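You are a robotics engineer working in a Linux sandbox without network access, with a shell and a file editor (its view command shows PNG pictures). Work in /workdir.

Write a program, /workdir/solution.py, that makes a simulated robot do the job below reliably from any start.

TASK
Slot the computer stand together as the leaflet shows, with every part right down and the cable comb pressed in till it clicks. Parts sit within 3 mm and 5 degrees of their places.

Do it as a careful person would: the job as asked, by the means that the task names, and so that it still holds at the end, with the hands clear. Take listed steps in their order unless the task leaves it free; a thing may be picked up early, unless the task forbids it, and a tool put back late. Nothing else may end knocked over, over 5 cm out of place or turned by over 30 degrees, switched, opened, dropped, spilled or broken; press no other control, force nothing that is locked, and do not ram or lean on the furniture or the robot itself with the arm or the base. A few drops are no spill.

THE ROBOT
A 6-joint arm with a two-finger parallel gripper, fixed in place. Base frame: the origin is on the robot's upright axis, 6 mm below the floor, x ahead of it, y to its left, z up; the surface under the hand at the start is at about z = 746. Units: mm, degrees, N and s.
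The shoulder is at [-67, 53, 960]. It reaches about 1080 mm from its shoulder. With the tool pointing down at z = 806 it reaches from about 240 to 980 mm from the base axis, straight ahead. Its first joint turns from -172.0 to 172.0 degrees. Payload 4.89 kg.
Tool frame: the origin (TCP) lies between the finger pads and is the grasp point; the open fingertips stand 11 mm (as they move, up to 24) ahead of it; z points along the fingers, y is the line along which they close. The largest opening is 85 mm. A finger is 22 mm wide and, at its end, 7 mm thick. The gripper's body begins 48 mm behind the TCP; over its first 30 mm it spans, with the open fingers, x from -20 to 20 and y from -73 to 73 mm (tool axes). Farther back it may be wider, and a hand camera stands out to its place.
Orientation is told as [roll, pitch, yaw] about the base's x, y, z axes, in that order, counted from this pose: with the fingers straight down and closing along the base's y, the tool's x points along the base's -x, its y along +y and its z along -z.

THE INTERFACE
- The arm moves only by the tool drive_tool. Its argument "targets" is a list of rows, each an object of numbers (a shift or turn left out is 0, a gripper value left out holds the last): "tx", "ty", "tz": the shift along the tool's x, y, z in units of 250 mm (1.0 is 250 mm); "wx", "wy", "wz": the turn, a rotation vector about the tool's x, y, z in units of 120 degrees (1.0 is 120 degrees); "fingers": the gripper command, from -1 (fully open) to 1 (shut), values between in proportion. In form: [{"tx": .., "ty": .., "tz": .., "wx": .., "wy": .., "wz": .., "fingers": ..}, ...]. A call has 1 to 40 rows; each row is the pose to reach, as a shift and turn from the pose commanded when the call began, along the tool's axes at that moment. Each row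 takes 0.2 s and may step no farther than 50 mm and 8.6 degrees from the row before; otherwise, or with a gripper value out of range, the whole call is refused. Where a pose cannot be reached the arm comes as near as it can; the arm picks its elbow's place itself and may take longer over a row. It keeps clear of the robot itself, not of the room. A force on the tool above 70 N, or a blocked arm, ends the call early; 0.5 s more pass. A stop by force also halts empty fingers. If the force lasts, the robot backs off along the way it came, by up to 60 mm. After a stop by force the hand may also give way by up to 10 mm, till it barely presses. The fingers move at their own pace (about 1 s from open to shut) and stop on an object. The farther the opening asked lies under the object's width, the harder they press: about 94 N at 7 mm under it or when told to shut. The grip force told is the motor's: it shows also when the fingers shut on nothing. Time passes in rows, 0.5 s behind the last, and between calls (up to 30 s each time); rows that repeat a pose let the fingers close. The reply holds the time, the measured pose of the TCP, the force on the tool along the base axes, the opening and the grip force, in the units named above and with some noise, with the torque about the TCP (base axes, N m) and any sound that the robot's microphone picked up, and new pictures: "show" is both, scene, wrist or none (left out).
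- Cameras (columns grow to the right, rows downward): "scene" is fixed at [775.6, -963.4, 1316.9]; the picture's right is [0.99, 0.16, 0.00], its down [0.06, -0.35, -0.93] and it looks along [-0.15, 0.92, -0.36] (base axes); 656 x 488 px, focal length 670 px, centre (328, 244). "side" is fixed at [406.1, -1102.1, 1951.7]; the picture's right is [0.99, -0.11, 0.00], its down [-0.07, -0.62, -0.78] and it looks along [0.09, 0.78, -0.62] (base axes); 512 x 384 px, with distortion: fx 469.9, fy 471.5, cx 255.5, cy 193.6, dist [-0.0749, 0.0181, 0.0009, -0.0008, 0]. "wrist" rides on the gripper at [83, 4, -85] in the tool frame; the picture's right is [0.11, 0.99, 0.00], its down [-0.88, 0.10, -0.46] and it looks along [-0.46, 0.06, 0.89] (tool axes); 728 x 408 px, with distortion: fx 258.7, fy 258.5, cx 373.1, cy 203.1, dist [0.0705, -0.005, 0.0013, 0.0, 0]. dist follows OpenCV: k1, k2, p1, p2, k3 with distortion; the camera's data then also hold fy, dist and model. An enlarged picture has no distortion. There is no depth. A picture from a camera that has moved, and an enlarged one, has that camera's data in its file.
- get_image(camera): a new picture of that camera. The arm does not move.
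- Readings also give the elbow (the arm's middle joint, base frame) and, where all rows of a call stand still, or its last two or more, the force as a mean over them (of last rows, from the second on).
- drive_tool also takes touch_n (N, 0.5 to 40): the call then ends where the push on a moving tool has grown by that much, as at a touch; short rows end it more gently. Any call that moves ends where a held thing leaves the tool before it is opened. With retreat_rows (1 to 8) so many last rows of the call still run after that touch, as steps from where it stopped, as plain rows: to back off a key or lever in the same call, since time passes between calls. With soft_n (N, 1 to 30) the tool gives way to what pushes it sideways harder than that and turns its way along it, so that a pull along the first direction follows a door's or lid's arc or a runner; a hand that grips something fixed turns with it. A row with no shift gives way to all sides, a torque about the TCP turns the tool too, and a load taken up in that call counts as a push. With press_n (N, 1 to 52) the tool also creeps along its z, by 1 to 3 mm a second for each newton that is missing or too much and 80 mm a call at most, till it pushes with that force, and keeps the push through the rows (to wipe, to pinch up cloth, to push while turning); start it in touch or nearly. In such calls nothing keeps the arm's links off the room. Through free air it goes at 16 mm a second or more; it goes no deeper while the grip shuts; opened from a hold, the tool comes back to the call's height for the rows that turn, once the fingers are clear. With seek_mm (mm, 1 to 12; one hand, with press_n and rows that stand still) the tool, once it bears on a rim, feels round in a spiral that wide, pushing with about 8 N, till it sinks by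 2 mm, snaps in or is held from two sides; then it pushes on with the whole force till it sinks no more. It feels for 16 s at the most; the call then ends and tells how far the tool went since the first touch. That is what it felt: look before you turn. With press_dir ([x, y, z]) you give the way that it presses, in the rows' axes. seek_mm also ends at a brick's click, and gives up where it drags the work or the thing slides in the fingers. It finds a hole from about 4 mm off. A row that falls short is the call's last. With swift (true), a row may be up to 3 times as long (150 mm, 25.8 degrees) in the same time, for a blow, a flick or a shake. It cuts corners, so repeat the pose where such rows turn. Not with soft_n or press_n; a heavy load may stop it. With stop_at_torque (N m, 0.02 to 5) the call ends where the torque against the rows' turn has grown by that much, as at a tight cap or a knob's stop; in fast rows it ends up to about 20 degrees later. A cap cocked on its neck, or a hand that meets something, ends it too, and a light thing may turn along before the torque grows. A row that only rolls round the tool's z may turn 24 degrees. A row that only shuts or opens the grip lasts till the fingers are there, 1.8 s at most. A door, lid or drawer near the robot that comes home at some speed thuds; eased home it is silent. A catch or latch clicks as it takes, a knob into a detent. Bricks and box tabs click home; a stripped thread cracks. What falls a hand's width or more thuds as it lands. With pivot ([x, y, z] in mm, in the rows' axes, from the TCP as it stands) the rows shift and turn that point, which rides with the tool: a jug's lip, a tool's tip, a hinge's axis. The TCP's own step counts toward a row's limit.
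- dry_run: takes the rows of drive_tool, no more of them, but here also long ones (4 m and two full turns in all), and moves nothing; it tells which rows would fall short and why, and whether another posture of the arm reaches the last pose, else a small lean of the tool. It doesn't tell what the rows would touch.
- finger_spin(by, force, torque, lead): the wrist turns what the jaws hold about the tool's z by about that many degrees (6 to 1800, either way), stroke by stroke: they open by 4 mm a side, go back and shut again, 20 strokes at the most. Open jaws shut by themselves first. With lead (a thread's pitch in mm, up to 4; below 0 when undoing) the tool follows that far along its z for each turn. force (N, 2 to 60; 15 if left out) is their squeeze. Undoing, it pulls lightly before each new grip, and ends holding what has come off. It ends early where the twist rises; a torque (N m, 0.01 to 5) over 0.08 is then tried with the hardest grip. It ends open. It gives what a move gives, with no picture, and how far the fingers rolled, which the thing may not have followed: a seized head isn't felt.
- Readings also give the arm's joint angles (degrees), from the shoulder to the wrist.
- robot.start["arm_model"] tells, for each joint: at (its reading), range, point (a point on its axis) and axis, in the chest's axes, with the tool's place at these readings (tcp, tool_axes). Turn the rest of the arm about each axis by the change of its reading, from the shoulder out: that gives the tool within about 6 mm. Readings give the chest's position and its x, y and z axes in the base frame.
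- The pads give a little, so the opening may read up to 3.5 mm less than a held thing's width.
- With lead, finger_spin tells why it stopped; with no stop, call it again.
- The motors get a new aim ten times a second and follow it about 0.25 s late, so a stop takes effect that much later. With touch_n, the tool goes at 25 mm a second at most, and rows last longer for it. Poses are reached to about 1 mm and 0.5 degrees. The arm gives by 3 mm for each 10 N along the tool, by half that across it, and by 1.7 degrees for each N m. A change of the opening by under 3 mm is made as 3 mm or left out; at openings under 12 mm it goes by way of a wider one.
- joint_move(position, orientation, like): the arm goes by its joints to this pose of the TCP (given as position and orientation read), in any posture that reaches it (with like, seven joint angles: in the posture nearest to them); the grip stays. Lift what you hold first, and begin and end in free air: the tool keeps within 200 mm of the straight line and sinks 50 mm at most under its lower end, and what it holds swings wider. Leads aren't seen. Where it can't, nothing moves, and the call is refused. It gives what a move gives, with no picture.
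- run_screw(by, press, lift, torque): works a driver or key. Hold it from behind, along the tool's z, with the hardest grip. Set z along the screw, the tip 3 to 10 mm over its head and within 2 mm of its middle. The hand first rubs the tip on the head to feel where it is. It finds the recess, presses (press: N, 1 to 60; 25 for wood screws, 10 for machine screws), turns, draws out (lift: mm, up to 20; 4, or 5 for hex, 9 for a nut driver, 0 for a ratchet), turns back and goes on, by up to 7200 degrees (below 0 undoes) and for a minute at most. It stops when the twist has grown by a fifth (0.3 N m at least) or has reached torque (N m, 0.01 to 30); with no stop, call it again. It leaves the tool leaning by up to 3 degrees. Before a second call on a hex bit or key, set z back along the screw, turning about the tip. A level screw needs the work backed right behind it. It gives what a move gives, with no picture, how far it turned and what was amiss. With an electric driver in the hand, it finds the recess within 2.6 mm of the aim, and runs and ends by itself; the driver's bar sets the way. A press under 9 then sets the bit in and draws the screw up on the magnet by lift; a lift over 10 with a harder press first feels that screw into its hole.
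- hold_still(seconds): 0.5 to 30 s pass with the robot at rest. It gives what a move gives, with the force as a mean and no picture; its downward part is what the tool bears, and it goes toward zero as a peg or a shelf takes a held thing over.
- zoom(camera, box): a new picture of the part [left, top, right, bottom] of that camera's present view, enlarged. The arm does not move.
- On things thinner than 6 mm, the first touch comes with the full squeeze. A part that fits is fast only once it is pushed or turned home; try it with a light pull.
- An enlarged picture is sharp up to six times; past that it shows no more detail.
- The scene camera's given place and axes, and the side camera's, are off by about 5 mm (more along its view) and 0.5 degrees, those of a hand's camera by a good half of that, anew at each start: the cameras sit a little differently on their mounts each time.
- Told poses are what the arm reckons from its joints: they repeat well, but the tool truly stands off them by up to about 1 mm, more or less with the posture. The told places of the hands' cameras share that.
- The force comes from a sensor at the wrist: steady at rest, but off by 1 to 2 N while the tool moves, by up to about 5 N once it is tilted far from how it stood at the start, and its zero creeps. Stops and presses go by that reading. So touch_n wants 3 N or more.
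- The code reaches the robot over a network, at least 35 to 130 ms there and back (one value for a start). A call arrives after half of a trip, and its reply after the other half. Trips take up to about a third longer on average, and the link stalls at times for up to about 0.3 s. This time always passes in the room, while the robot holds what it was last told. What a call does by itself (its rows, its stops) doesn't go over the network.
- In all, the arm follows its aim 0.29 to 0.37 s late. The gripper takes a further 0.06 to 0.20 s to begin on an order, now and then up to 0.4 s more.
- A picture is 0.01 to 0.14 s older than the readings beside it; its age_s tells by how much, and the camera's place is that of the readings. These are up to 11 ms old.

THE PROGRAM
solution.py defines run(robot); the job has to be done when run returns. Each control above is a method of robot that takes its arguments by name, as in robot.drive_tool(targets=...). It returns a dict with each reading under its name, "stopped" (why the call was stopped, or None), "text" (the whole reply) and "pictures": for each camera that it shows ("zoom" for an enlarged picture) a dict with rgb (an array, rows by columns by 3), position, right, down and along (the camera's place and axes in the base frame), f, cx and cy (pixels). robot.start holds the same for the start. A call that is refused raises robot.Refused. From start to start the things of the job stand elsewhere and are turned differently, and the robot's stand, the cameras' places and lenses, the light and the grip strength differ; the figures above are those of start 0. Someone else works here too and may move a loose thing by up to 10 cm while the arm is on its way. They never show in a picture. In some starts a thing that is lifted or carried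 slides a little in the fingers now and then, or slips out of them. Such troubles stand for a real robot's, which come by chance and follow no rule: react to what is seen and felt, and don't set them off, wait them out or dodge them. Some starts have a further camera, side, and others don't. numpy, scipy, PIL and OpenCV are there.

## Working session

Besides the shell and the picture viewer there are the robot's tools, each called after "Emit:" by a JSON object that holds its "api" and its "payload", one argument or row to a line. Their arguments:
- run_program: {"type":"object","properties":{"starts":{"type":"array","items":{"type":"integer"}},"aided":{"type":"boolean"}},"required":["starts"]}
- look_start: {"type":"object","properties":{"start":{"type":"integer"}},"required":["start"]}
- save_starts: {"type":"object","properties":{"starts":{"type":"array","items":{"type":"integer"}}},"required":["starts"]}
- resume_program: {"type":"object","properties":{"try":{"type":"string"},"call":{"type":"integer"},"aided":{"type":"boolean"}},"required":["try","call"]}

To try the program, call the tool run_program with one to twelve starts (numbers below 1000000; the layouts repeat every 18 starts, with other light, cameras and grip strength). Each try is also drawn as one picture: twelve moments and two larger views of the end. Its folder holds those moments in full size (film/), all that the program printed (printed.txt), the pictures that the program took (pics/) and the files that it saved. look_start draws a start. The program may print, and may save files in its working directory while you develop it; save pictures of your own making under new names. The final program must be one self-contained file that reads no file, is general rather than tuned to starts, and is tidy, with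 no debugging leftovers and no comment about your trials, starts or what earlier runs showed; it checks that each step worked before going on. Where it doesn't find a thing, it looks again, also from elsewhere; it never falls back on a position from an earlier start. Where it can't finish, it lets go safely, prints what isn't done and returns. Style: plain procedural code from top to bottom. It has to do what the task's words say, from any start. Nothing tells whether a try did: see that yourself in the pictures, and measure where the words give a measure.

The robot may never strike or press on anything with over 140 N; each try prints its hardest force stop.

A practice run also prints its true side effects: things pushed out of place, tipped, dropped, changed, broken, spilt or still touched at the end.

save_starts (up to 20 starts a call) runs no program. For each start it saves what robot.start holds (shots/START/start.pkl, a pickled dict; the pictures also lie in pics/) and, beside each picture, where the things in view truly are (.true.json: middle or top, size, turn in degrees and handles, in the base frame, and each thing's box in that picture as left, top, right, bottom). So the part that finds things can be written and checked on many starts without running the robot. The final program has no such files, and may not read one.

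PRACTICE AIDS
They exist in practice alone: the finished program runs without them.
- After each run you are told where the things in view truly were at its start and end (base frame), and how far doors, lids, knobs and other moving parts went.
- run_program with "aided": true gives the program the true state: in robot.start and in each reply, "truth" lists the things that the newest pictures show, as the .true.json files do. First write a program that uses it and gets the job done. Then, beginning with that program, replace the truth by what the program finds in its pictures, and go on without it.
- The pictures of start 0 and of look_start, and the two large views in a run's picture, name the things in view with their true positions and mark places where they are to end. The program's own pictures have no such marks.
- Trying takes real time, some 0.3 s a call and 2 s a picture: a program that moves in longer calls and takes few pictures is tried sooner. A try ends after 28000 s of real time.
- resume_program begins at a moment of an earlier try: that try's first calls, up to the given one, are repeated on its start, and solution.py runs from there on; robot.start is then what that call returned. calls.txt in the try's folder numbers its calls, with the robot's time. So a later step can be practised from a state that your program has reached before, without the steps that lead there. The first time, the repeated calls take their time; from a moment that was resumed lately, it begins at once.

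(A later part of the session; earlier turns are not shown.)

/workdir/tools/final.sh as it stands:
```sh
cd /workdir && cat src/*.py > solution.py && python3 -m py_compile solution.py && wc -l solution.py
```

Emit:
{"api": "run_program", "payload": {
  "starts": [160,161,162,163,164,165,166,167],
  "aided": true
}}

```text
start 160: the program ran to its end; ended at 1265 s after 858 calls; force stops 0; side effects: none; picture: runs/060_start160/film.png
truly, at the start (base frame, mm): stand foot middle [598.0, 379.0, 740.0], turned -53.0 degrees; side cheek middle [373.0, 692.0, 796.0], turned -75.0 degrees; side cheek middle [386.0, 643.0, 796.0], turned -75.0 degrees; slotted rail middle [725.0, 116.0, 751.0], turned -125.0 degrees; plain rail middle [772.0, 98.0, 751.0], turned -122.0 degrees; slotted rail middle [656.0, 145.0, 751.0], turned -139.0 degrees; front stop middle [329.0, 783.0, 751.0], turned 111.0 degrees; front stop middle [414.0, 535.0, 757.0], turned 105.0 degrees; rest pad middle [401.0, 399.0, 742.0], turned -120.0 degrees; rest pad middle [399.0, 594.0, 748.0], turned 105.0 degrees; cable comb middle [472.0, 609.0, 757.0], turned 130.0 degrees; rail board middle [717.0, 116.0, 735.0], turned -40.0 degrees
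truly, at the end (base frame, mm): stand foot middle [600.0, 380.0, 740.0], turned -53.0 degrees; side cheek middle [659.0, 304.0, 797.0], turned -53.0 degrees; side cheek middle [542.0, 456.0, 797.0], turned -53.0 degrees; slotted rail middle [655.0, 422.0, 840.0], turned 127.0 degrees; plain rail middle [600.0, 380.0, 816.0], turned 127.0 degrees; slotted rail middle [546.0, 338.0, 793.0], turned 127.0 degrees; front stop middle [580.0, 294.0, 815.0], turned -53.0 degrees; front stop middle [512.0, 382.0, 815.0], turned -53.0 degrees; rest pad middle [621.0, 466.0, 853.0], turned -53.0 degrees; rest pad middle [689.0, 377.0, 853.0], turned -53.0 degrees; cable comb middle [572.0, 359.0, 751.0], turned -53.0 degrees; computer stand leaflet middle [833.0, 511.0, 864.0], turned -59.0 degrees; rail board middle [717.0, 116.0, 735.0], turned -40.0 degrees; cheek rack middle [395.0, 608.0, 739.0], turned -75.0 degrees
Setback at the first stop: it slipped out of the fingers.
Setback at the first pad: dropped.
The stand is together.

start 161: the program ran to its end; ended at 1000 s after 625 calls; force stops 0; side effects: none; picture: runs/060_start161/film.png
truly, at the start (base frame, mm): stand foot middle [572.0, 509.0, 756.0], turned 73.0 degrees; side cheek middle [338.0, 805.0, 808.0], turned -39.0 degrees; side cheek middle [375.0, 776.0, 808.0], turned -39.0 degrees; slotted rail middle [741.0, 249.0, 767.0], turned 37.0 degrees; plain rail middle [687.0, 326.0, 767.0], turned -149.0 degrees; slotted rail middle [777.0, 212.0, 767.0], turned -146.0 degrees; front stop middle [538.0, 684.0, 766.0], turned -149.0 degrees; front stop middle [455.0, 710.0, 772.0], turned 141.0 degrees; rest pad middle [316.0, 562.0, 758.0], turned 166.0 degrees; rest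 pad middle [411.0, 746.0, 764.0], turned 141.0 degrees; cable comb middle [517.0, 575.0, 773.0], turned 38.0 degrees; cheek rack middle [400.0, 755.0, 755.0], turned -39.0 degrees
truly, at the end (base frame, mm): stand foot middle [572.0, 509.0, 756.0], turned 73.0 degrees; side cheek middle [546.0, 424.0, 808.0], turned 73.0 degrees; side cheek middle [598.0, 595.0, 808.0], turned 73.0 degrees; slotted rail middle [633.0, 491.0, 805.0], turned 73.0 degrees; plain rail middle [572.0, 510.0, 827.0], turned -107.0 degrees; slotted rail middle [511.0, 529.0, 848.0], turned -107.0 degrees; front stop middle [618.0, 442.0, 826.0], turned 74.0 degrees; front stop middle [648.0, 540.0, 826.0], turned 73.0 degrees; rest pad middle [527.0, 578.0, 861.0], turned -107.0 degrees; rest pad middle [496.0, 479.0, 861.0], turned 73.0 degrees; cable comb middle [603.0, 499.0, 767.0], turned 73.0 degrees; cheek rack middle [400.0, 755.0, 755.0], turned -39.0 degrees
Setback at the first stop: dropped.
The stand is together.

start 162: the program ran to its end; ended at 866 s after 575 calls; force stops 0; side effects: none; picture: runs/060_start162/film.png
truly, at the start (base frame, mm): stand foot middle [674.0, 251.0, 755.0], turned -63.0 degrees; side cheek middle [429.0, 586.0, 813.0], turned -52.0 degrees; side cheek middle [461.0, 545.0, 813.0], turned -52.0 degrees; slotted rail middle [827.0, 33.0, 767.0], turned -140.0 degrees; plain rail middle [800.0, 88.0, 767.0], turned 39.0 degrees; slotted rail middle [881.0, -13.0, 767.0], turned -125.0 degrees; front stop middle [688.0, 537.0, 767.0], turned -115.0 degrees; front stop middle [533.0, 453.0, 773.0], turned -55.0 degrees; rest pad middle [371.0, 397.0, 757.0], turned -7.0 degrees; rest pad middle [494.0, 503.0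, 764.0], turned 128.0 degrees; cable comb middle [705.0, 360.0, 774.0], turned 121.0 degrees; cheek rack middle [484.0, 515.0, 754.0], turned -52.0 degrees; computer stand leaflet middle [919.0, 397.0, 878.0], turned -52.0 degrees
truly, at the end (base frame, mm): stand foot middle [674.0, 251.0, 755.0], turned -63.0 degrees; side cheek middle [720.0, 163.0, 814.0], turned -63.0 degrees; side cheek middle [628.0, 341.0, 814.0], turned -63.0 degrees; slotted rail middle [611.0, 219.0, 810.0], turned 117.0 degrees; plain rail middle [674.0, 252.0, 834.0], turned -63.0 degrees; slotted rail middle [738.0, 284.0, 859.0], turned 117.0 degrees; front stop middle [584.0, 270.0, 833.0], turned -63.0 degrees; front stop middle [637.0, 167.0, 833.0], turned -63.0 degrees; rest pad middle [764.0, 233.0, 872.0], turned -63.0 degrees; rest pad middle [712.0, 336.0, 872.0], turned -63.0 degrees; cable comb middle [641.0, 235.0, 767.0], turned 117.0 degrees; computer stand leaflet middle [919.0, 397.0, 878.0], turned -52.0 degrees; rail board middle [844.0, 30.0, 750.0], turned -44.0 degrees; cheek rack middle [484.0, 515.0, 754.0], turned -52.0 degrees
Setback at the first pad: dropped.
The stand is together.

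start 163: the program ran to its end; ended at 988 s after 641 calls; force stops 0; side effects: none; picture: runs/060_start163/film.png
truly, at the start (base frame, mm): stand foot middle [603.0, 426.0, 739.0], turned -73.0 degrees; side cheek middle [380.0, 729.0, 794.0], turned -68.0 degrees; side cheek middle [399.0, 683.0, 794.0], turned -68.0 degrees; slotted rail middle [794.0, 148.0, 750.0], turned -152.0 degrees; plain rail middle [754.0, 208.0, 750.0], turned -157.0 degrees; slotted rail middle [758.0, 261.0, 750.0], turned 18.0 degrees; front stop middle [408.0, 401.0, 751.0], turned -12.0 degrees; front stop middle [440.0, 581.0, 757.0], turned 112.0 degrees; rest pad middle [577.0, 803.0, 742.0], turned -123.0 degrees; rest pad middle [418.0, 637.0, 748.0], turned 112.0 degrees; cable comb middle [609.0, 595.0, 741.0], turned -99.0 degrees; cheek rack middle [412.0, 651.0, 739.0], turned -68.0 degrees
truly, at the end (base frame, mm): stand foot middle [603.0, 428.0, 739.0], turned -73.0 degrees; side cheek middle [576.0, 518.0, 795.0], turned -73.0 degrees; side cheek middle [631.0, 337.0, 795.0], turned -73.0 degrees; slotted rail middle [669.0, 447.0, 838.0], turned -73.0 degrees; plain rail middle [603.0, 427.0, 815.0], turned -73.0 degrees; slotted rail middle [539.0, 408.0, 792.0], turned 107.0 degrees; front stop middle [555.0, 355.0, 814.0], turned 107.0 degrees; front stop middle [523.0, 460.0, 814.0], turned 107.0 degrees; rest pad middle [685.0, 394.0, 851.0], turned -73.0 degrees; rest pad middle [652.0, 499.0, 851.0], turned 107.0 degrees; cable comb middle [570.0, 418.0, 751.0], turned -73.0 degrees; rail board middle [775.0, 211.0, 735.0], turned -65.0 degrees; cheek rack middle [412.0, 651.0, 739.0], turned -68.0 degrees
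Setback at the second cheek: it slipped out of the fingers.
Setback at the first stop: it slipped out of the fingers.
The stand is together.

start 164: the program ran to its end; ended at 1247 s after 585 calls; force stops 0; side effects: none; picture: runs/060_start164/film.png
truly, at the start (base frame, mm): stand foot middle [592.0, 427.0, 753.0], turned 138.0 degrees; side cheek middle [277.0, 668.0, 805.0], turned -43.0 degrees; side cheek middle [311.0, 636.0, 805.0], turned -43.0 degrees; slotted rail middle [790.0, 156.0, 764.0], turned -133.0 degrees; plain rail middle [686.0, 247.0, 764.0], turned 46.0 degrees; slotted rail middle [725.0, 206.0, 764.0], turned -143.0 degrees; front stop middle [418.0, 330.0, 764.0], turned 106.0 degrees; front stop middle [387.0, 566.0, 770.0], turned 137.0 degrees; rest pad middle [141.0, 647.0, 756.0], turned -146.0 degrees; rest pad middle [346.0, 604.0, 761.0], turned 137.0 degrees; cable comb middle [403.0, 419.0, 755.0], turned 98.0 degrees; rail board middle [732.0, 213.0, 749.0], turned -41.0 degrees; computer stand leaflet middle [735.0, 635.0, 878.0], turned -40.0 degrees
truly, at the end (base frame, mm): stand foot middle [592.0, 427.0, 753.0], turned 138.0 degrees; side cheek middle [526.0, 487.0, 806.0], turned 138.0 degrees; side cheek middle [658.0, 367.0, 806.0], turned 138.0 degrees; slotted rail middle [550.0, 379.0, 846.0], turned 138.0 degrees; plain rail middle [592.0, 427.0, 824.0], turned -42.0 degrees; slotted rail middle [635.0, 474.0, 803.0], turned 138.0 degrees; front stop middle [673.0, 439.0, 823.0], turned -42.0 degrees; front stop middle [597.0, 509.0, 823.0], turned -42.0 degrees; rest pad middle [141.0, 647.0, 756.0], turned -146.0 degrees; rest pad middle [673.0, 414.0, 771.0], turned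 108.0 degrees; cable comb middle [614.0, 451.0, 764.0], turned -42.0 degrees; rail board middle [732.0, 213.0, 749.0], turned -41.0 degrees; computer stand leaflet middle [735.0, 635.0, 878.0], turned -40.0 degrees
Setback at the first pad: dropped.
Setback at the first pad: the fingers did not close on it.
Setback at the first pad: there is no way to take hold of it.
Setback at the first pad: there is no way to take hold of it.
Setback at the first pad: there is no way to take hold of it.
Setback at the first pad: there is no way to take hold of it.
Setback at the first pad: there is no way to take hold of it.
Setback at the first pad: there is no way to take hold of it.
Setback at the first pad: there is no way to take hold of it.
Setback at the first pad: there is no way to take hold of it.
Setback at the first pad: there is no way to take hold of it.
Setback at the first pad: there is no way to take hold of it.
Setback at the first pad: there is no way to take hold of it.
Setback at the first pad: there is no way to take hold of it.
Stopped at the first pad: there is no way to take hold of it.
Not done: first pad, second pad

start 165: the program ran to its end; ended at 1024 s after 454 calls; force stops 0; side effects: none; picture: runs/060_start165/film.png
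truly, at the start (base frame, mm): stand foot middle [546.0, 414.0, 742.0], turned -48.0 degrees; side cheek middle [228.0, 664.0, 797.0], turned -43.0 degrees; side cheek middle [264.0, 631.0, 797.0], turned -43.0 degrees; slotted rail middle [703.0, 215.0, 754.0], turned -145.0 degrees; plain rail middle [652.0, 244.0, 754.0], turned -146.0 degrees; slotted rail middle [744.0, 145.0, 754.0], turned -142.0 degrees; front stop middle [455.0, 752.0, 753.0], turned -5.0 degrees; front stop middle [344.0, 556.0, 759.0], turned 137.0 degrees; rest pad middle [325.0, 345.0, 745.0], turned 159.0 degrees; rest pad middle [301.0, 597.0, 750.0], turned 137.0 degrees; cable comb middle [360.0, 459.0, 744.0], turned 38.0 degrees; rail board middle [700.0, 205.0, 738.0], turned -47.0 degrees; cheek rack middle [290.0, 607.0, 742.0], turned -43.0 degrees
truly, at the end (base frame, mm): stand foot middle [546.0, 414.0, 742.0], turned -48.0 degrees; side cheek middle [608.0, 344.0, 798.0], turned -49.0 degrees; side cheek middle [484.0, 485.0, 798.0], turned -48.0 degrees; slotted rail middle [496.0, 370.0, 794.0], turned 131.0 degrees; plain rail middle [546.0, 414.0, 817.0], turned 131.0 degrees; slotted rail middle [597.0, 459.0, 840.0], turned 131.0 degrees; front stop middle [455.0, 752.0, 753.0], turned -5.0 degrees; front stop middle [531.0, 463.0, 762.0], turned 22.0 degrees; rest pad middle [325.0, 345.0, 745.0], turned 159.0 degrees; rest pad middle [301.0, 597.0, 750.0], turned 137.0 degrees; cable comb middle [520.0, 391.0, 754.0], turned -49.0 degrees; cheek rack middle [290.0, 607.0, 742.0], turned -43.0 degrees; computer stand leaflet middle [724.0, 629.0, 866.0], turned -49.0 degrees
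Setback at the first stop: dropped.
Setback at the first stop: there is no way to take hold of it.
Setback at the first stop: there is no way to take hold of it.
Setback at the first stop: there is no way to take hold of it.
Setback at the first stop: there is no way to take hold of it.
Setback at the first stop: there is no way to take hold of it.
Setback at the first stop: there is no way to take hold of it.
Setback at the first stop: there is no way to take hold of it.
Setback at the first stop: there is no way to take hold of it.
Setback at the first stop: there is no way to take hold of it.
Setback at the first stop: there is no way to take hold of it.
Setback at the first stop: there is no way to take hold of it.
Setback at the first stop: there is no way to take hold of it.
Setback at the first stop: there is no way to take hold of it.
Stopped at the first stop: there is no way to take hold of it.
Not done: first stop, second stop, first pad, second pad

start 166: the program ran to its end; ended at 1129 s after 541 calls; force stops 0; side effects: none; picture: runs/060_start166/film.png
truly, at the start (base frame, mm): stand foot middle [638.0, 378.0, 755.0], turned -72.0 degrees; side cheek middle [351.0, 603.0, 807.0], turned -46.0 degrees; side cheek middle [385.0, 569.0, 807.0], turned -46.0 degrees; slotted rail middle [815.0, 136.0, 766.0], turned -120.0 degrees; plain rail middle [777.0, 160.0, 766.0], turned 66.0 degrees; slotted rail middle [854.0, 95.0, 766.0], turned 54.0 degrees; front stop middle [476.0, 313.0, 766.0], turned -17.0 degrees; front stop middle [458.0, 494.0, 771.0], turned 134.0 degrees; rest pad middle [627.0, 658.0, 757.0], turned 123.0 degrees; rest pad middle [418.0, 535.0, 763.0], turned 134.0 degrees; cable comb middle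 [703.0, 454.0, 772.0], turned 1.0 degrees; rail board middle [815.0, 136.0, 750.0], turned -36.0 degrees
truly, at the end (base frame, mm): stand foot middle [638.0, 378.0, 755.0], turned -72.0 degrees; side cheek middle [610.0, 464.0, 808.0], turned -72.0 degrees; side cheek middle [666.0, 292.0, 808.0], turned -72.0 degrees; slotted rail middle [577.0, 358.0, 805.0], turned -72.0 degrees; plain rail middle [638.0, 378.0, 827.0], turned -72.0 degrees; slotted rail middle [700.0, 398.0, 849.0], turned 108.0 degrees; front stop middle [561.0, 408.0, 826.0], turned 108.0 degrees; front stop middle [593.0, 308.0, 826.0], turned 108.0 degrees; rest pad middle [627.0, 658.0, 757.0], turned 123.0 degrees; rest pad middle [699.0, 333.0, 773.0], turned 123.0 degrees; cable comb middle [606.0, 367.0, 766.0], turned 108.0 degrees; rail board middle [815.0, 136.0, 750.0], turned -36.0 degrees; cheek rack middle [408.0, 545.0, 754.0], turned -46.0 degrees
Setback at the first pad: dropped.
Setback at the first pad: there is no way to take hold of it.
Setback at the first pad: there is no way to take hold of it.
Setback at the first pad: there is no way to take hold of it.
Setback at the first pad: there is no way to take hold of it.
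Setback at the first pad: there is no way to take hold of it.
Setback at the first pad: there is no way to take hold of it.
Setback at the first pad: there is no way to take hold of it.
Setback at the first pad: there is no way to take hold of it.
Setback at the first pad: there is no way to take hold of it.
Setback at the first pad: there is no way to take hold of it.
Setback at the first pad: there is no way to take hold of it.
Setback at the first pad: there is no way to take hold of it.
Setback at the first pad: there is no way to take hold of it.
Stopped at the first pad: there is no way to take hold of it.
Not done: first pad, second pad

start 167: the program ran to its end; ended at 838 s after 568 calls; force stops 0; side effects: none; picture: runs/060_start167/film.png
truly, at the start (base frame, mm): stand foot middle [650.0, 234.0, 751.0], turned -149.0 degrees; side cheek middle [510.0, 591.0, 809.0], turned -75.0 degrees; side cheek middle [523.0, 540.0, 809.0], turned -75.0 degrees; slotted rail middle [781.0, 15.0, 763.0], turned -133.0 degrees; plain rail middle [736.0, 68.0, 763.0], turned 44.0 degrees; slotted rail middle [831.0, -29.0, 763.0], turned 37.0 degrees; front stop middle [544.0, 673.0, 763.0], turned -163.0 degrees; front stop middle [552.0, 429.0, 769.0], turned 105.0 degrees; rest pad middle [336.0, 558.0, 754.0], turned 79.0 degrees; rest pad middle [536.0, 490.0, 760.0], turned -79.0 degrees; cable comb middle [795.0, 346.0, 753.0], turned 83.0 degrees; rail board middle [798.0, 0.0, 746.0], turned -45.0 degrees
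truly, at the end (base frame, mm): stand foot middle [650.0, 234.0, 751.0], turned -149.0 degrees; side cheek middle [735.0, 285.0, 810.0], turned -149.0 degrees; side cheek middle [565.0, 182.0, 810.0], turned -149.0 degrees; slotted rail middle [614.0, 295.0, 806.0], turned -149.0 degrees; plain rail middle [650.0, 234.0, 830.0], turned 31.0 degrees; slotted rail middle [687.0, 173.0, 854.0], turned 31.0 degrees; front stop middle [564.0, 265.0, 829.0], turned -149.0 degrees; front stop middle [663.0, 324.0, 829.0], turned -149.0 degrees; rest pad middle [638.0, 143.0, 868.0], turned 31.0 degrees; rest pad middle [736.0, 203.0, 868.0], turned -149.0 degrees; cable comb middle [631.0, 265.0, 763.0], turned 31.0 degrees; rail board middle [798.0, 0.0, 746.0], turned -45.0 degrees
truly, parts that move: door lever turns from 0 (shut) to 40 (open) degrees: -0 at the start, -0 to -0 on the way, -0 at the end
Setback at the first stop: dropped.
Setback at the first stop: it has moved.
The stand is together.
```

```bash
cd /workdir; sh tools/rep.sh 060 | cut -c1-420; grep -c " r1 " runs/060_*/dbg.txt | tr '\n' ' '; grep -l "leant\|blocked" runs/060_*/moves.txt; grep -A16 INJECTED runs/060_start164/dbg.txt | cut -c1-140; grep -A14 INJECTED runs/060_start167/dbg.txt | cut -c1-140
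```

```text
== 060_start160
m0.87  s1.014 | cc@82| fc@120| off@162[-0.5,-0.5,1.9,-0.2,0.2,-0.0] P!1.8 STRAIGHTEN@179 P!1.6 STRAIGHTEN@205 sc@213| ~0.7/1.4 mr@287| ~2.1/2.7 fr@365| f13.5 p0.2 ~1.2/1.4 rr@442| mr@450| off@458[0.6,0.5,2.4,-0.0,1.3,0.2] PRESS_ON@475 fr@491| rr@499| mr@507| fr@515| rr@523| TT| !!535 measure_seat it slipped out of the fingers; f10.5 f10.6 f10.4 f10.6 f10.6 f11.0 fs@611| FIND_FOOT_AGAIN@658 off@664[-2.7,-0.3,0.0,-0.0,
  858 VERDICT 10 worst 1.8 real 1250 robot 988 cpu 140 pics 362 clock 1264
== 060_start161
m0.93  s0.938 | cc@82| f6.7 p0.6 fc@125| f9.0 f9.4 f6.7 p0.7 sc@180| mr@227| fr@273| rr@321| mr@328| FIND_FOOT_AGAIN@352 fr@359| rr@366| TT| TURN_UP@388 !!402 INJECTED stop; !!402 insert dropped; TURN_UP@451 off@484[3.9,-0.0,-0.0,0.0,-0.0,-0.6] fs@484| f8.9 ss@527| fp@560| sp@592| mr@607| fr@615| rr@623| TT|
  625 VERDICT 10 worst 1.8 real 1042 robot 780 cpu 129 pics 267 clock 1000
== 060_start162
m0.89  s1.052 | f0.8 P!-3.6 p-0.8 PRESS_ON@92 cc@98| f0.1 p-4.2 fc@136| f0.7 p-4.2 sc@176| f-1.4 p-4.9 mr@225| f-0.2 p-5.8 fr@274| f-1.1 p-4.3 rr@323| mr@331| fr@339| rr@347| TT| f-0.4 p-3.9 off@379[-2.3,0.1,0.0,-0.0,-0.0,0.4] fs@379| f-0.4 p-3.0 off@412[0.4,-0.3,-0.0,-0.0,0.0,-1.6] ss@412| !!425 INJECTED pad; !!425 insert dropped; TURN_UP@473 f2.2 p-0.7 off@506[-1.8,-0.1,-0.0,0.0,-0.0,-0.1] fp@506| f-0.2 p-2.2 sp@54
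  575 VERDICT 10 worst 1.4 real 895 robot 662 cpu 117 pics 255 clock 865
== 060_start163
m0.92  s0.997 | cc@81| fc@120| !!136 measure_seat it slipped out of the fingers; sc@200| f5.7 p0.9 mr@248| f17.8 p0.8 ~5.6/5.5 fr@329| f18.5 P!15.8 p0.3 rr@390| mr@397| fr@404| rr@411| TT| !!423 insert it slipped out of the fingers; TURN_UP@459 f6.3 P!6.3 P!6.0 P!6.3 p-3.8 fs@512| off@545[0.3,-0.1,0.0,0.0,-0.0,2.4] ss@545| fp@577| sp@610| mr@625| fr@632| rr@639| TT|
  641 VERDICT 10 worst 1.9 pad[1.8, 0.5, 0.3]t0 real 1029 robot 806 cpu 110 pics 263 clock 987
== 060_start164
m0.89  s0.937 | cc@81| fc@119| f1.3 P!1.2 sc@163| ~-1.2/-1.7 mr@236| f4.1 p0.6 fr@286| rr@333| mr@340| fr@347| rr@354| TT| fs@387| ss@421| !!436 INJECTED pad; !!436 insert dropped; !!471 close_on the fingers did not close on it; notthere@480:pad !!503 nudge there is no way to take hold of it;(rep) !!583 install GiveUp there is no way to take hold of it;
  585 VERDICT 10 worst 449.0 pad[430.9, 74.3, -102.0]t0 pad[-17.4, -108.3, -87.0]t90 real 1387 robot 781 cpu 414 pics 239 clock 1247
== 060_start165
m0.95  s0.995 | cc@80| fc@117| sc@157| f-0.1 p-2.0 mr@205| fr@254| rr@302| mr@309| fr@316| rr@324| TT| !!338 INJECTED stop; !!338 insert dropped; !!365 nudge there is no way to take hold of it;(rep) !!452 install GiveUp there is no way to take hold of it;
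  454 VERDICT 10 worst 347.6 stop[-258.8, 223.4, -63.1]t0 stop[8.1, 88.9, -54.1]t90 pad[-40.0, -278.9, -108.4]t0 pad[-244.7, -130.0, -103.4]t0 real 1343 robot 610 cpu 522 pics 200 clock 1024
== 060_start166
m0.91  s0.952 | cc@82| fc@120| sc@160| mr@208| fr@256| rr@304| mr@311| fr@318| rr@326| TT| fs@359| ss@392| !!406 INJECTED pad; !!406 insert dropped; !!436 nudge there is no way to take hold of it;(rep) !!539 install GiveUp there is no way to take hold of it;
  541 VERDICT 10 worst 241.5 pad[-217.3, 11.5, -104.6]t0 pad[9.3, -20.6, -88.6]t180 real 1280 robot 705 cpu 374 pics 218 clock 1129
== 060_start167
m0.92  s1.043 | cc@79| fc@118| sc@156| f6.6 p-0.5 mr@207| fr@255| f4.4 p0.0 rr@305| mr@313| fr@321| rr@329| TT| !!343 INJECTED stop; !!343 insert dropped; !!373 pick it has moved; TURN_UP@399 f2.2 P!2.4 off@435[1.5,-0.3,-0.0,0.0,0.0,-0.1] fs@435| ss@467| fp@500| sp@534| mr@550| fr@558| rr@566| TT|
  568 VERDICT 10 worst 1.1 real 849 robot 644 cpu 117 pics 253 clock 837
runs/060_start160/dbg.txt:0 runs/060_start161/dbg.txt:1 runs/060_start162/dbg.txt:1 runs/060_start163/dbg.txt:0 runs/060_start164/dbg.txt:1 runs/060_start165/dbg.txt:0 runs/060_start166/dbg.txt:0 runs/060_start167/dbg.txt:2 436 !! INJECTED pad
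436     !! insert Setback dropped
453       likeliest pad -> [pad(593,399,770 l90 s0.40 m0.00 true+0-0+1)] 6s
457       measure pad(592,399,771 l90 s0.00 m0.91 true+1+0-0) -> True
461     measure pad(592,399,771 l90 s0.00 m0.90 true+1-0-0) -> True
461   plan pad(592,399,771 l90 s0.00 m0.90 true+1-0-0)
461     plan pad(592,399,771 l90 s0.00 m0.90 true+1-0-0)
461     plan pad(592,399,771 l90 s0.00 m0.90 true+1-0-0) -> grasp at <17,14,-11.9> w29 o35 r1 #41 21s
471         !! close_on Setback the fingers did not close on it
480     measure pad(592,399,771 l90 s0.00 m0.90 true+81+15-0) -> False
480     lose pad(592,399,771 l90 s0.00 m0.90 true+81+15-0)
495       likeliest pad -> [pad(672,414,771 l90 s0.30 m0.00 true+1+0+0)] 4s
499       measure pad(672,414,772 l90 s0.00 m0.80 true+1+0-1) -> True
503     measure pad(672,413,773 l90 s0.00 m0.90 true+1+1-2) -> True
503   plan pad(672,413,773 l90 s0.00 m0.90 true+1+1-2)
503     plan pad(672,413,773 l90 s0.00 m0.90 true+1+1-2)
503     plan pad(672,413,773 l90 s0.00 m0.90 true+1+1-2) 17s
343 !! INJECTED stop
343     !! insert Setback dropped
362       likeliest stop -> [stop(651,182,771 l90 s0.33 m0.00 true+0+1+1)] 4s
367       measure stop(651,183,772 l90 s0.00 m0.94 true+0+0+0) -> True
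371     measure stop(651,183,772 l90 s0.00 m0.94 true+0+0-0) -> True
371   plan stop(651,183,772 l90 s0.00 m0.94 true+0+0-0)
371     plan stop(651,183,772 l90 s0.00 m0.94 true+0+0-0)
371     plan stop(651,183,772 l90 s0.00 m0.94 true+0+0-0) -> grasp at <16,2,10.9> w43 o49 r1 #31 7s
373       still_there stop(651,183,772 l90 s0.00 m0.00 true+0+0-0) -> False
373       !! pick Setback it has moved
381     measure stop(650,183,771 l90 s0.00 m0.92 true+1+0+1) -> True
381   plan stop(650,183,771 l90 s0.00 m0.92 true+1+0+1)
381     plan stop(650,183,771 l90 s0.00 m0.92 true+1+0+1)
381     plan stop(650,183,771 l90 s0.00 m0.92 true+1+0+1) -> grasp at <16,-2,10.6> w43 o49 r1 #33 12s
392       measure_grip stop(433,530,805 l90 s0.00 m0.71 true-0-0+1) [16.3 -1.8 10.1]
```

```bash
cd /workdir && sh tools/final.sh && grep -nE "dbg|truth|INJECT|pickle|twist|[^_]open\(" solution.py; awk 'length>118{print FNR": "length}' solution.py; grep -nE "#|\"\"\"" solution.py | grep -iE "start [0-9]|run [0-9]|trial|earlier run|debug|todo"; cp solution.py dev/solution_061.py
```

```text
1964 solution.py
```

Emit:
{"api": "run_program", "payload": {
  "starts": [211,213,214,215,216,217,90006,180009,360011,540014,720004,900008],
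  "aided": false
}}

```text
start 211: the program ran to its end; ended at 804 s after 568 calls; force stops 0; side effects: none; picture: runs/061_start211/film.png
truly, at the start (base frame, mm): stand foot middle [613.0, 393.0, 746.0], turned -32.0 degrees; side cheek middle [341.0, 666.0, 804.0], turned -40.0 degrees; side cheek middle [382.0, 632.0, 804.0], turned -40.0 degrees; slotted rail middle [730.0, 75.0, 757.0], turned 35.0 degrees; plain rail middle [693.0, 160.0, 757.0], turned -137.0 degrees; slotted rail middle [766.0, 40.0, 757.0], turned -148.0 degrees; front stop middle [343.0, 782.0, 758.0], turned 106.0 degrees; front stop middle [473.0, 557.0, 764.0], turned 140.0 degrees; rest pad middle [464.0, 293.0, 748.0], turned -86.0 degrees; rest pad middle [423.0, 598.0, 755.0], turned 138.0 degrees; cable comb middle [446.0, 413.0, 747.0], turned 146.0 degrees; cheek rack middle [411.0, 609.0, 745.0], turned -40.0 degrees
truly, at the end (base frame, mm): stand foot middle [613.0, 393.0, 746.0], turned -31.0 degrees; side cheek middle [700.0, 340.0, 805.0], turned -32.0 degrees; side cheek middle [527.0, 446.0, 805.0], turned -32.0 degrees; slotted rail middle [575.0, 332.0, 801.0], turned 149.0 degrees; plain rail middle [614.0, 393.0, 826.0], turned -31.0 degrees; slotted rail middle [651.0, 455.0, 851.0], turned 149.0 degrees; front stop middle [525.0, 363.0, 825.0], turned -32.0 degrees; front stop middle [625.0, 301.0, 825.0], turned 148.0 degrees; rest pad middle [701.0, 425.0, 865.0], turned 149.0 degrees; rest pad middle [601.0, 486.0, 865.0], turned 149.0 degrees; cable comb middle [594.0, 361.0, 758.0], turned 149.0 degrees; cheek rack middle [411.0, 609.0, 745.0], turned -40.0 degrees; computer stand leaflet middle [822.0, 568.0, 869.0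], turned -56.0 degrees
Setback at the middle rail: the fingers met something on the way down.
The stand is together.

start 213: the program ran to its end; ended at 738 s after 525 calls; force stops 0; side effects: none; picture: runs/061_start213/film.png
truly, at the start (base frame, mm): stand foot middle [688.0, 379.0, 749.0], turned -43.0 degrees; side cheek middle [392.0, 641.0, 808.0], turned -44.0 degrees; side cheek middle [431.0, 603.0, 808.0], turned -44.0 degrees; slotted rail middle [816.0, 120.0, 761.0], turned 44.0 degrees; plain rail middle [787.0, 165.0, 761.0], turned -140.0 degrees; slotted rail middle [871.0, 113.0, 761.0], turned -137.0 degrees; front stop middle [494.0, 337.0, 761.0], turned 109.0 degrees; front stop middle [517.0, 521.0, 768.0], turned 136.0 degrees; rest pad middle [517.0, 274.0, 752.0], turned 153.0 degrees; rest pad middle [470.0, 566.0, 758.0], turned -45.0 degrees; cable comb middle [591.0, 372.0, 769.0], turned -119.0 degrees; cheek rack middle [458.0, 577.0, 748.0], turned -44.0 degrees
truly, at the end (base frame, mm): stand foot middle [688.0, 379.0, 749.0], turned -43.0 degrees; side cheek middle [763.0, 309.0, 809.0], turned -43.0 degrees; side cheek middle [613.0, 449.0, 809.0], turned -43.0 degrees; slotted rail middle [638.0, 325.0, 805.0], turned 137.0 degrees; plain rail middle [688.0, 379.0, 830.0], turned 137.0 degrees; slotted rail middle [738.0, 432.0, 855.0], turned 137.0 degrees; front stop middle [682.0, 285.0, 829.0], turned -43.0 degrees; front stop middle [596.0, 366.0, 829.0], turned 137.0 degrees; rest pad middle [781.0, 392.0, 869.0], turned 136.0 degrees; rest pad middle [695.0, 473.0, 869.0], turned -43.0 degrees; cable comb middle [662.0, 351.0, 761.0], turned 137.0 degrees; cheek rack middle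 [458.0, 577.0, 748.0], turned -44.0 degrees
truly, parts that move: door lever turns from 0 (shut) to 40 (open) degrees: -0 at the start, -0 to -0 on the way, -0 at the end
Setback at the second pad: it slipped out of the fingers.
The stand is together.

start 214: the program ran to its end; ended at 825 s after 575 calls; force stops 0; side effects: none; picture: runs/061_start214/film.png
truly, at the start (base frame, mm): stand foot middle [598.0, 379.0, 740.0], turned -53.0 degrees; side cheek middle [373.0, 692.0, 796.0], turned -75.0 degrees; side cheek middle [386.0, 643.0, 796.0], turned -75.0 degrees; slotted rail middle [725.0, 116.0, 751.0], turned -125.0 degrees; plain rail middle [772.0, 98.0, 751.0], turned -122.0 degrees; slotted rail middle [656.0, 145.0, 751.0], turned -139.0 degrees; front stop middle [329.0, 783.0, 751.0], turned 111.0 degrees; front stop middle [414.0, 535.0, 757.0], turned 105.0 degrees; rest pad middle [401.0, 399.0, 742.0], turned -120.0 degrees; rest pad middle [399.0, 594.0, 748.0], turned 105.0 degrees; cable comb middle [472.0, 609.0, 757.0], turned 130.0 degrees; rail board middle [717.0, 116.0, 735.0], turned -40.0 degrees
truly, at the end (base frame, mm): stand foot middle [599.0, 379.0, 740.0], turned -53.0 degrees; side cheek middle [656.0, 302.0, 797.0], turned -53.0 degrees; side cheek middle [541.0, 457.0, 797.0], turned -53.0 degrees; slotted rail middle [654.0, 421.0, 840.0], turned 127.0 degrees; plain rail middle [599.0, 380.0, 816.0], turned 127.0 degrees; slotted rail middle [543.0, 338.0, 793.0], turned 127.0 degrees; front stop middle [510.0, 384.0, 815.0], turned -53.0 degrees; front stop middle [576.0, 294.0, 815.0], turned -53.0 degrees; rest pad middle [686.0, 378.0, 858.0], turned 127.0 degrees; rest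 pad middle [621.0, 465.0, 853.0], turned -53.0 degrees; cable comb middle [570.0, 358.0, 751.0], turned -53.0 degrees; computer stand leaflet middle [833.0, 511.0, 864.0], turned -59.0 degrees; cheek rack middle [395.0, 608.0, 739.0], turned -75.0 degrees; rail board middle [717.0, 116.0, 735.0], turned -40.0 degrees
The stand is together.

start 215: the program ran to its end; ended at 891 s after 593 calls; force stops 0; side effects: none; picture: runs/061_start215/film.png
truly, at the start (base frame, mm): stand foot middle [572.0, 509.0, 756.0], turned 73.0 degrees; side cheek middle [338.0, 805.0, 808.0], turned -39.0 degrees; side cheek middle [375.0, 776.0, 808.0], turned -39.0 degrees; slotted rail middle [741.0, 249.0, 767.0], turned 37.0 degrees; plain rail middle [687.0, 326.0, 767.0], turned -149.0 degrees; slotted rail middle [777.0, 212.0, 767.0], turned -146.0 degrees; front stop middle [538.0, 684.0, 766.0], turned -149.0 degrees; front stop middle [455.0, 710.0, 772.0], turned 141.0 degrees; rest pad middle [316.0, 562.0, 758.0], turned 166.0 degrees; rest pad middle [411.0, 746.0, 764.0], turned 141.0 degrees; cable comb middle [517.0, 575.0, 773.0], turned 38.0 degrees; cheek rack middle [400.0, 755.0, 755.0], turned -39.0 degrees
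truly, at the end (base frame, mm): stand foot middle [572.0, 509.0, 756.0], turned 73.0 degrees; side cheek middle [546.0, 424.0, 808.0], turned 73.0 degrees; side cheek middle [598.0, 594.0, 808.0], turned 73.0 degrees; slotted rail middle [633.0, 490.0, 805.0], turned 73.0 degrees; plain rail middle [572.0, 509.0, 827.0], turned -107.0 degrees; slotted rail middle [511.0, 528.0, 848.0], turned -107.0 degrees; front stop middle [618.0, 441.0, 826.0], turned -107.0 degrees; front stop middle [648.0, 539.0, 826.0], turned -107.0 degrees; rest pad middle [526.0, 577.0, 861.0], turned -107.0 degrees; rest pad middle [496.0, 478.0, 861.0], turned 73.0 degrees; cable comb middle [603.0, 499.0, 767.0], turned 73.0 degrees; cheek rack middle [400.0, 755.0, 755.0], turned -39.0 degrees
Setback at the first cheek: it slipped out of the fingers.
The stand is together.

start 216: the program ran to its end; ended at 710 s after 488 calls; force stops 0; side effects: none; picture: runs/061_start216/film.png
truly, at the start (base frame, mm): stand foot middle [674.0, 251.0, 755.0], turned -63.0 degrees; side cheek middle [429.0, 586.0, 813.0], turned -52.0 degrees; side cheek middle [462.0, 544.0, 813.0], turned -52.0 degrees; slotted rail middle [827.0, 33.0, 767.0], turned -140.0 degrees; plain rail middle [800.0, 88.0, 767.0], turned 39.0 degrees; slotted rail middle [881.0, -13.0, 767.0], turned -125.0 degrees; front stop middle [688.0, 537.0, 767.0], turned -115.0 degrees; front stop middle [533.0, 453.0, 773.0], turned -55.0 degrees; rest pad middle [371.0, 397.0, 757.0], turned -7.0 degrees; rest pad middle [494.0, 503.0, 764.0], turned 128.0 degrees; cable comb middle [705.0, 359.0, 774.0], turned 121.0 degrees; rail board middle [844.0, 29.0, 750.0], turned -44.0 degrees
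truly, at the end (base frame, mm): stand foot middle [674.0, 252.0, 755.0], turned -63.0 degrees; side cheek middle [720.0, 162.0, 814.0], turned -63.0 degrees; side cheek middle [629.0, 341.0, 814.0], turned -63.0 degrees; slotted rail middle [611.0, 219.0, 810.0], turned 117.0 degrees; plain rail middle [675.0, 252.0, 834.0], turned -63.0 degrees; slotted rail middle [738.0, 284.0, 859.0], turned 117.0 degrees; front stop middle [584.0, 270.0, 833.0], turned -63.0 degrees; front stop middle [637.0, 167.0, 833.0], turned -63.0 degrees; rest pad middle [712.0, 336.0, 872.0], turned -63.0 degrees; rest pad middle [764.0, 233.0, 872.0], turned 117.0 degrees; cable comb middle [641.0, 235.0, 767.0], turned 117.0 degrees; computer stand leaflet middle [920.0, 397.0, 878.0], turned -52.0 degrees; cheek rack middle [484.0, 515.0, 754.0], turned -52.0 degrees; rail board middle [844.0, 29.0, 750.0], turned -44.0 degrees
The stand is together.

start 217: the program ran to its end; ended at 742 s after 516 calls; force stops 0; side effects: none; picture: runs/061_start217/film.png
truly, at the start (base frame, mm): stand foot middle [603.0, 426.0, 739.0], turned -73.0 degrees; side cheek middle [380.0, 729.0, 794.0], turned -68.0 degrees; side cheek middle [399.0, 683.0, 794.0], turned -68.0 degrees; slotted rail middle [794.0, 148.0, 750.0], turned -152.0 degrees; plain rail middle [754.0, 208.0, 750.0], turned -157.0 degrees; slotted rail middle [758.0, 261.0, 750.0], turned 18.0 degrees; front stop middle [408.0, 401.0, 751.0], turned -12.0 degrees; front stop middle [440.0, 581.0, 757.0], turned 112.0 degrees; rest pad middle [577.0, 803.0, 742.0], turned -123.0 degrees; rest pad middle [418.0, 637.0, 748.0], turned 112.0 degrees; cable comb middle [609.0, 595.0, 741.0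], turned -99.0 degrees; cheek rack middle [412.0, 651.0, 739.0], turned -68.0 degrees
truly, at the end (base frame, mm): stand foot middle [603.0, 426.0, 739.0], turned -73.0 degrees; side cheek middle [575.0, 517.0, 795.0], turned -73.0 degrees; side cheek middle [631.0, 335.0, 795.0], turned -73.0 degrees; slotted rail middle [668.0, 446.0, 838.0], turned -73.0 degrees; plain rail middle [603.0, 426.0, 815.0], turned -73.0 degrees; slotted rail middle [538.0, 406.0, 792.0], turned 107.0 degrees; front stop middle [522.0, 459.0, 814.0], turned 107.0 degrees; front stop middle [555.0, 353.0, 814.0], turned 107.0 degrees; rest pad middle [684.0, 394.0, 851.0], turned -73.0 degrees; rest pad middle [652.0, 499.0, 851.0], turned 107.0 degrees; cable comb middle [570.0, 416.0, 751.0], turned -73.0 degrees; rail board middle [775.0, 211.0, 735.0], turned -65.0 degrees
The stand is together.

start 90006: the program ran to its end; ended at 776 s after 558 calls; force stops 0; side effects: none; picture: runs/061_start90006/film.png
truly, at the start (base frame, mm): stand foot middle [460.0, 680.0, 757.0], turned 66.0 degrees; side cheek middle [150.0, 891.0, 813.0], turned -45.0 degrees; side cheek middle [185.0, 855.0, 813.0], turned -45.0 degrees; slotted rail middle [676.0, 535.0, 769.0], turned -110.0 degrees; plain rail middle [730.0, 506.0, 769.0], turned -109.0 degrees; slotted rail middle [596.0, 543.0, 769.0], turned 86.0 degrees; front stop middle [81.0, 699.0, 769.0], turned -87.0 degrees; front stop middle [263.0, 776.0, 775.0], turned 135.0 degrees; rest pad middle [164.0, 654.0, 760.0], turned -16.0 degrees; rest pad middle [220.0, 819.0, 766.0], turned 135.0 degrees; cable comb middle [279.0, 612.0, 759.0], turned 44.0 degrees; rail board middle [656.0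, 535.0, 753.0], turned -21.0 degrees
truly, at the end (base frame, mm): stand foot middle [460.0, 680.0, 757.0], turned 66.0 degrees; side cheek middle [421.0, 593.0, 814.0], turned 66.0 degrees; side cheek middle [499.0, 768.0, 814.0], turned 66.0 degrees; slotted rail middle [398.0, 709.0, 857.0], turned -114.0 degrees; plain rail middle [460.0, 681.0, 834.0], turned -114.0 degrees; slotted rail middle [522.0, 652.0, 810.0], turned 66.0 degrees; front stop middle [499.0, 602.0, 832.0], turned -114.0 degrees; front stop middle [545.0, 703.0, 832.0], turned 66.0 degrees; rest pad middle [375.0, 658.0, 870.0], turned 65.0 degrees; rest pad middle [421.0, 759.0, 870.0], turned 66.0 degrees; cable comb middle [492.0, 665.0, 769.0], turned 66.0 degrees; cheek rack middle [210.0, 830.0, 757.0], turned -45.0 degrees
The stand is together.

start 180009: the program ran to its end; ended at 740 s after 529 calls; force stops 0; side effects: none; picture: runs/061_start180009/film.png
truly, at the start (base frame, mm): stand foot middle [643.0, 499.0, 753.0], turned -19.0 degrees; side cheek middle [334.0, 714.0, 809.0], turned -25.0 degrees; side cheek middle [380.0, 693.0, 809.0], turned -25.0 degrees; slotted rail middle [875.0, 342.0, 764.0], turned 60.0 degrees; plain rail middle [933.0, 309.0, 764.0], turned -116.0 degrees; slotted rail middle [817.0, 381.0, 764.0], turned -115.0 degrees; front stop middle [215.0, 750.0, 764.0], turned 110.0 degrees; front stop middle [481.0, 646.0, 770.0], turned 157.0 degrees; rest pad middle [604.0, 336.0, 755.0], turned -30.0 degrees; rest pad middle [426.0, 672.0, 761.0], turned 155.0 degrees; cable comb middle [527.0, 470.0, 771.0], turned -7.0 degrees; door lever middle [-202.0, 700.0, 1025.0], turned to -0.0 degrees (shut 0.0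, open 40.0); cheek rack middle [412.0, 678.0, 752.0], turned -25.0 degrees
truly, at the end (base frame, mm): stand foot middle [643.0, 500.0, 753.0], turned -19.0 degrees; side cheek middle [734.0, 468.0, 810.0], turned -20.0 degrees; side cheek middle [552.0, 532.0, 810.0], turned -20.0 degrees; slotted rail middle [666.0, 565.0, 853.0], turned -20.0 degrees; plain rail middle [643.0, 500.0, 829.0], turned 161.0 degrees; slotted rail middle [620.0, 435.0, 806.0], turned 161.0 degrees; front stop middle [568.0, 454.0, 828.0], turned -19.0 degrees; front stop middle [673.0, 417.0, 828.0], turned 160.0 degrees; rest pad middle [718.0, 547.0, 866.0], turned -20.0 degrees; rest pad middle [614.0, 584.0, 866.0], turned 160.0 degrees; cable comb middle [631.0, 466.0, 764.0], turned -20.0 degrees; cheek rack middle [412.0, 678.0, 752.0], turned -25.0 degrees
truly, parts that move: door lever turns from 0 (shut) to 40 (open) degrees: -0 at the start, -0 to -0 on the way, -0 at the end
The stand is together.

start 360011: the program ran to its end; ended at 909 s after 635 calls; force stops 0; side effects: none; picture: runs/061_start360011/film.png
truly, at the start (base frame, mm): stand foot middle [746.0, 286.0, 745.0], turned 34.0 degrees; side cheek middle [483.0, 622.0, 799.0], turned -54.0 degrees; side cheek middle [512.0, 582.0, 799.0], turned -54.0 degrees; slotted rail middle [929.0, 14.0, 757.0], turned -133.0 degrees; plain rail middle [861.0, 47.0, 757.0], turned -135.0 degrees; slotted rail middle [815.0, 112.0, 757.0], turned -137.0 degrees; front stop middle [474.0, 376.0, 756.0], turned -125.0 degrees; front stop middle [576.0, 495.0, 762.0], turned 126.0 degrees; rest pad middle [771.0, 706.0, 748.0], turned -158.0 degrees; rest pad middle [541.0,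 542.0, 753.0], turned 126.0 degrees; cable comb middle [705.0, 507.0, 747.0], turned 66.0 degrees; door lever middle [-63.0, 696.0, 1017.0], turned to -0.0 degrees (shut 0.0, open 40.0); cheek rack middle [532.0, 554.0, 745.0], turned -54.0 degrees
truly, at the end (base frame, mm): stand foot middle [747.0, 286.0, 745.0], turned 34.0 degrees; side cheek middle [670.0, 234.0, 800.0], turned 34.0 degrees; side cheek middle [825.0, 338.0, 800.0], turned 34.0 degrees; slotted rail middle [710.0, 342.0, 842.0], turned -146.0 degrees; plain rail middle [747.0, 286.0, 819.0], turned -146.0 degrees; slotted rail middle [785.0, 231.0, 797.0], turned -146.0 degrees; front stop middle [740.0, 200.0, 819.0], turned -146.0 degrees; front stop middle [830.0, 261.0, 818.0], turned -146.0 degrees; rest pad middle [665.0, 311.0, 855.0], turned -146.0 degrees; rest pad middle [755.0, 372.0, 855.0], turned 34.0 degrees; cable comb middle [767.0, 258.0, 756.0], turned 34.0 degrees; cheek rack middle [532.0, 554.0, 745.0], turned -54.0 degrees
truly, parts that move: door lever turns from 0 (shut) to 40 (open) degrees: -0 at the start, -0 to -0 on the way, -0 at the end
The stand is together.

start 540014: the program ran to its end; ended at 921 s after 585 calls; force stops 0; side effects: none; picture: runs/061_start540014/film.png
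truly, at the start (base frame, mm): stand foot middle [470.0, 475.0, 750.0], turned -36.0 degrees; side cheek middle [100.0, 623.0, 809.0], turned -36.0 degrees; side cheek middle [143.0, 591.0, 809.0], turned -36.0 degrees; slotted rail middle [692.0, 229.0, 762.0], turned -134.0 degrees; plain rail middle [755.0, 180.0, 762.0], turned -122.0 degrees; slotted rail middle [654.0, 262.0, 762.0], turned -128.0 degrees; front stop middle [237.0, 384.0, 763.0], turned 164.0 degrees; front stop middle [239.0, 522.0, 769.0], turned 144.0 degrees; rest pad middle [273.0, 683.0, 753.0], turned -145.0 degrees; rest pad middle [187.0, 560.0, 759.0], turned 144.0 degrees; cable comb middle [542.0, 591.0, 751.0], turned 140.0 degrees; computer stand leaflet middle [659.0, 670.0, 874.0], turned -41.0 degrees; cheek rack middle [174.0, 569.0, 750.0], turned -36.0 degrees
truly, at the end (base frame, mm): stand foot middle [470.0, 475.0, 750.0], turned -36.0 degrees; side cheek middle [552.0, 415.0, 810.0], turned -36.0 degrees; side cheek middle [388.0, 535.0, 810.0], turned -36.0 degrees; slotted rail middle [513.0, 534.0, 856.0], turned 144.0 degrees; plain rail middle [470.0, 475.0, 831.0], turned 144.0 degrees; slotted rail middle [427.0, 416.0, 806.0], turned -36.0 degrees; front stop middle [379.0, 451.0, 830.0], turned 144.0 degrees; front stop middle [474.0, 381.0, 830.0], turned -36.0 degrees; rest pad middle [560.0, 500.0, 870.0], turned 144.0 degrees; rest pad middle [465.0, 569.0, 870.0], turned -36.0 degrees; cable comb middle [448.0, 444.0, 763.0], turned 144.0 degrees; computer stand leaflet middle [659.0, 670.0, 874.0], turned -41.0 degrees; cheek rack middle [174.0, 569.0, 750.0], turned -36.0 degrees
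Setback at the cable comb: it slipped out of the fingers.
Setback at the cable comb: it slipped out of the fingers.
Setback at the cable comb: it slipped out of the fingers.
The stand is together.

start 720004: the program ran to its end; ended at 890 s after 619 calls; force stops 0; side effects: none; picture: runs/061_start720004/film.png
truly, at the start (base frame, mm): stand foot middle [638.0, 378.0, 755.0], turned -72.0 degrees; side cheek middle [351.0, 603.0, 807.0], turned -46.0 degrees; side cheek middle [384.0, 569.0, 807.0], turned -46.0 degrees; slotted rail middle [815.0, 136.0, 766.0], turned -120.0 degrees; plain rail middle [777.0, 160.0, 766.0], turned 66.0 degrees; slotted rail middle [854.0, 96.0, 766.0], turned 54.0 degrees; front stop middle [476.0, 313.0, 766.0], turned -17.0 degrees; front stop middle [458.0, 494.0, 771.0], turned 134.0 degrees; rest pad middle [626.0, 659.0, 757.0], turned 123.0 degrees; rest pad middle [418.0, 535.0, 763.0], turned 134.0 degrees; cable comb middle [703.0, 454.0, 772.0], turned 1.0 degrees; cheek rack middle [408.0, 545.0, 754.0], turned -46.0 degrees
truly, at the end (base frame, mm): stand foot middle [642.0, 376.0, 755.0], turned -71.0 degrees; side cheek middle [612.0, 462.0, 808.0], turned -71.0 degrees; side cheek middle [671.0, 291.0, 808.0], turned -71.0 degrees; slotted rail middle [580.0, 355.0, 805.0], turned -71.0 degrees; plain rail middle [642.0, 377.0, 827.0], turned -71.0 degrees; slotted rail middle [703.0, 398.0, 849.0], turned 109.0 degrees; front stop middle [563.0, 405.0, 826.0], turned 109.0 degrees; front stop middle [597.0, 306.0, 826.0], turned 109.0 degrees; rest pad middle [720.0, 349.0, 861.0], turned -71.0 degrees; rest pad middle [686.0, 447.0, 861.0], turned -70.0 degrees;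 cable comb middle [610.0, 365.0, 766.0], turned 109.0 degrees; cheek rack middle [407.0, 545.0, 754.0], turned -46.0 degrees
The stand is together.

start 900008: the program ran to its end; ended at 859 s after 564 calls; force stops 0; side effects: none; picture: runs/061_start900008/film.png
truly, at the start (base frame, mm): stand foot middle [598.0, 347.0, 757.0], turned -58.0 degrees; side cheek middle [399.0, 628.0, 809.0], turned -63.0 degrees; side cheek middle [420.0, 586.0, 809.0], turned -63.0 degrees; slotted rail middle [779.0, 73.0, 769.0], turned -142.0 degrees; plain rail middle [726.0, 145.0, 769.0], turned 33.0 degrees; slotted rail middle [811.0, 39.0, 769.0], turned -148.0 degrees; front stop middle [353.0, 372.0, 768.0], turned 133.0 degrees; front stop middle [466.0, 493.0, 773.0], turned 117.0 degrees; rest pad middle [452.0, 223.0, 759.0], turned -98.0 degrees; rest pad middle [441.0, 543.0, 765.0], turned 117.0 degrees; cable comb middle [509.0, 387.0, 774.0], turned -76.0 degrees; rail board middle [786.0, 89.0, 753.0], turned -55.0 degrees
truly, at the end (base frame, mm): stand foot middle [598.0, 347.0, 757.0], turned -58.0 degrees; side cheek middle [645.0, 271.0, 810.0], turned -58.0 degrees; side cheek middle [550.0, 423.0, 810.0], turned -58.0 degrees; slotted rail middle [543.0, 313.0, 806.0], turned 122.0 degrees; plain rail middle [598.0, 347.0, 828.0], turned -58.0 degrees; slotted rail middle [652.0, 381.0, 850.0], turned 122.0 degrees; front stop middle [516.0, 357.0, 827.0], turned 122.0 degrees; front stop middle [571.0, 269.0, 827.0], turned -58.0 degrees; rest pad middle [680.0, 336.0, 862.0], turned 122.0 degrees; rest pad middle [625.0, 425.0, 862.0], turned -58.0 degrees; cable comb middle [570.0, 330.0, 768.0], turned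 122.0 degrees; computer stand leaflet middle [824.0, 526.0, 881.0], turned -54.0 degrees; cheek rack middle [435.0, 556.0, 756.0], turned -63.0 degrees
Setback at the front rail: it slipped out of the fingers.
The stand is together.
```

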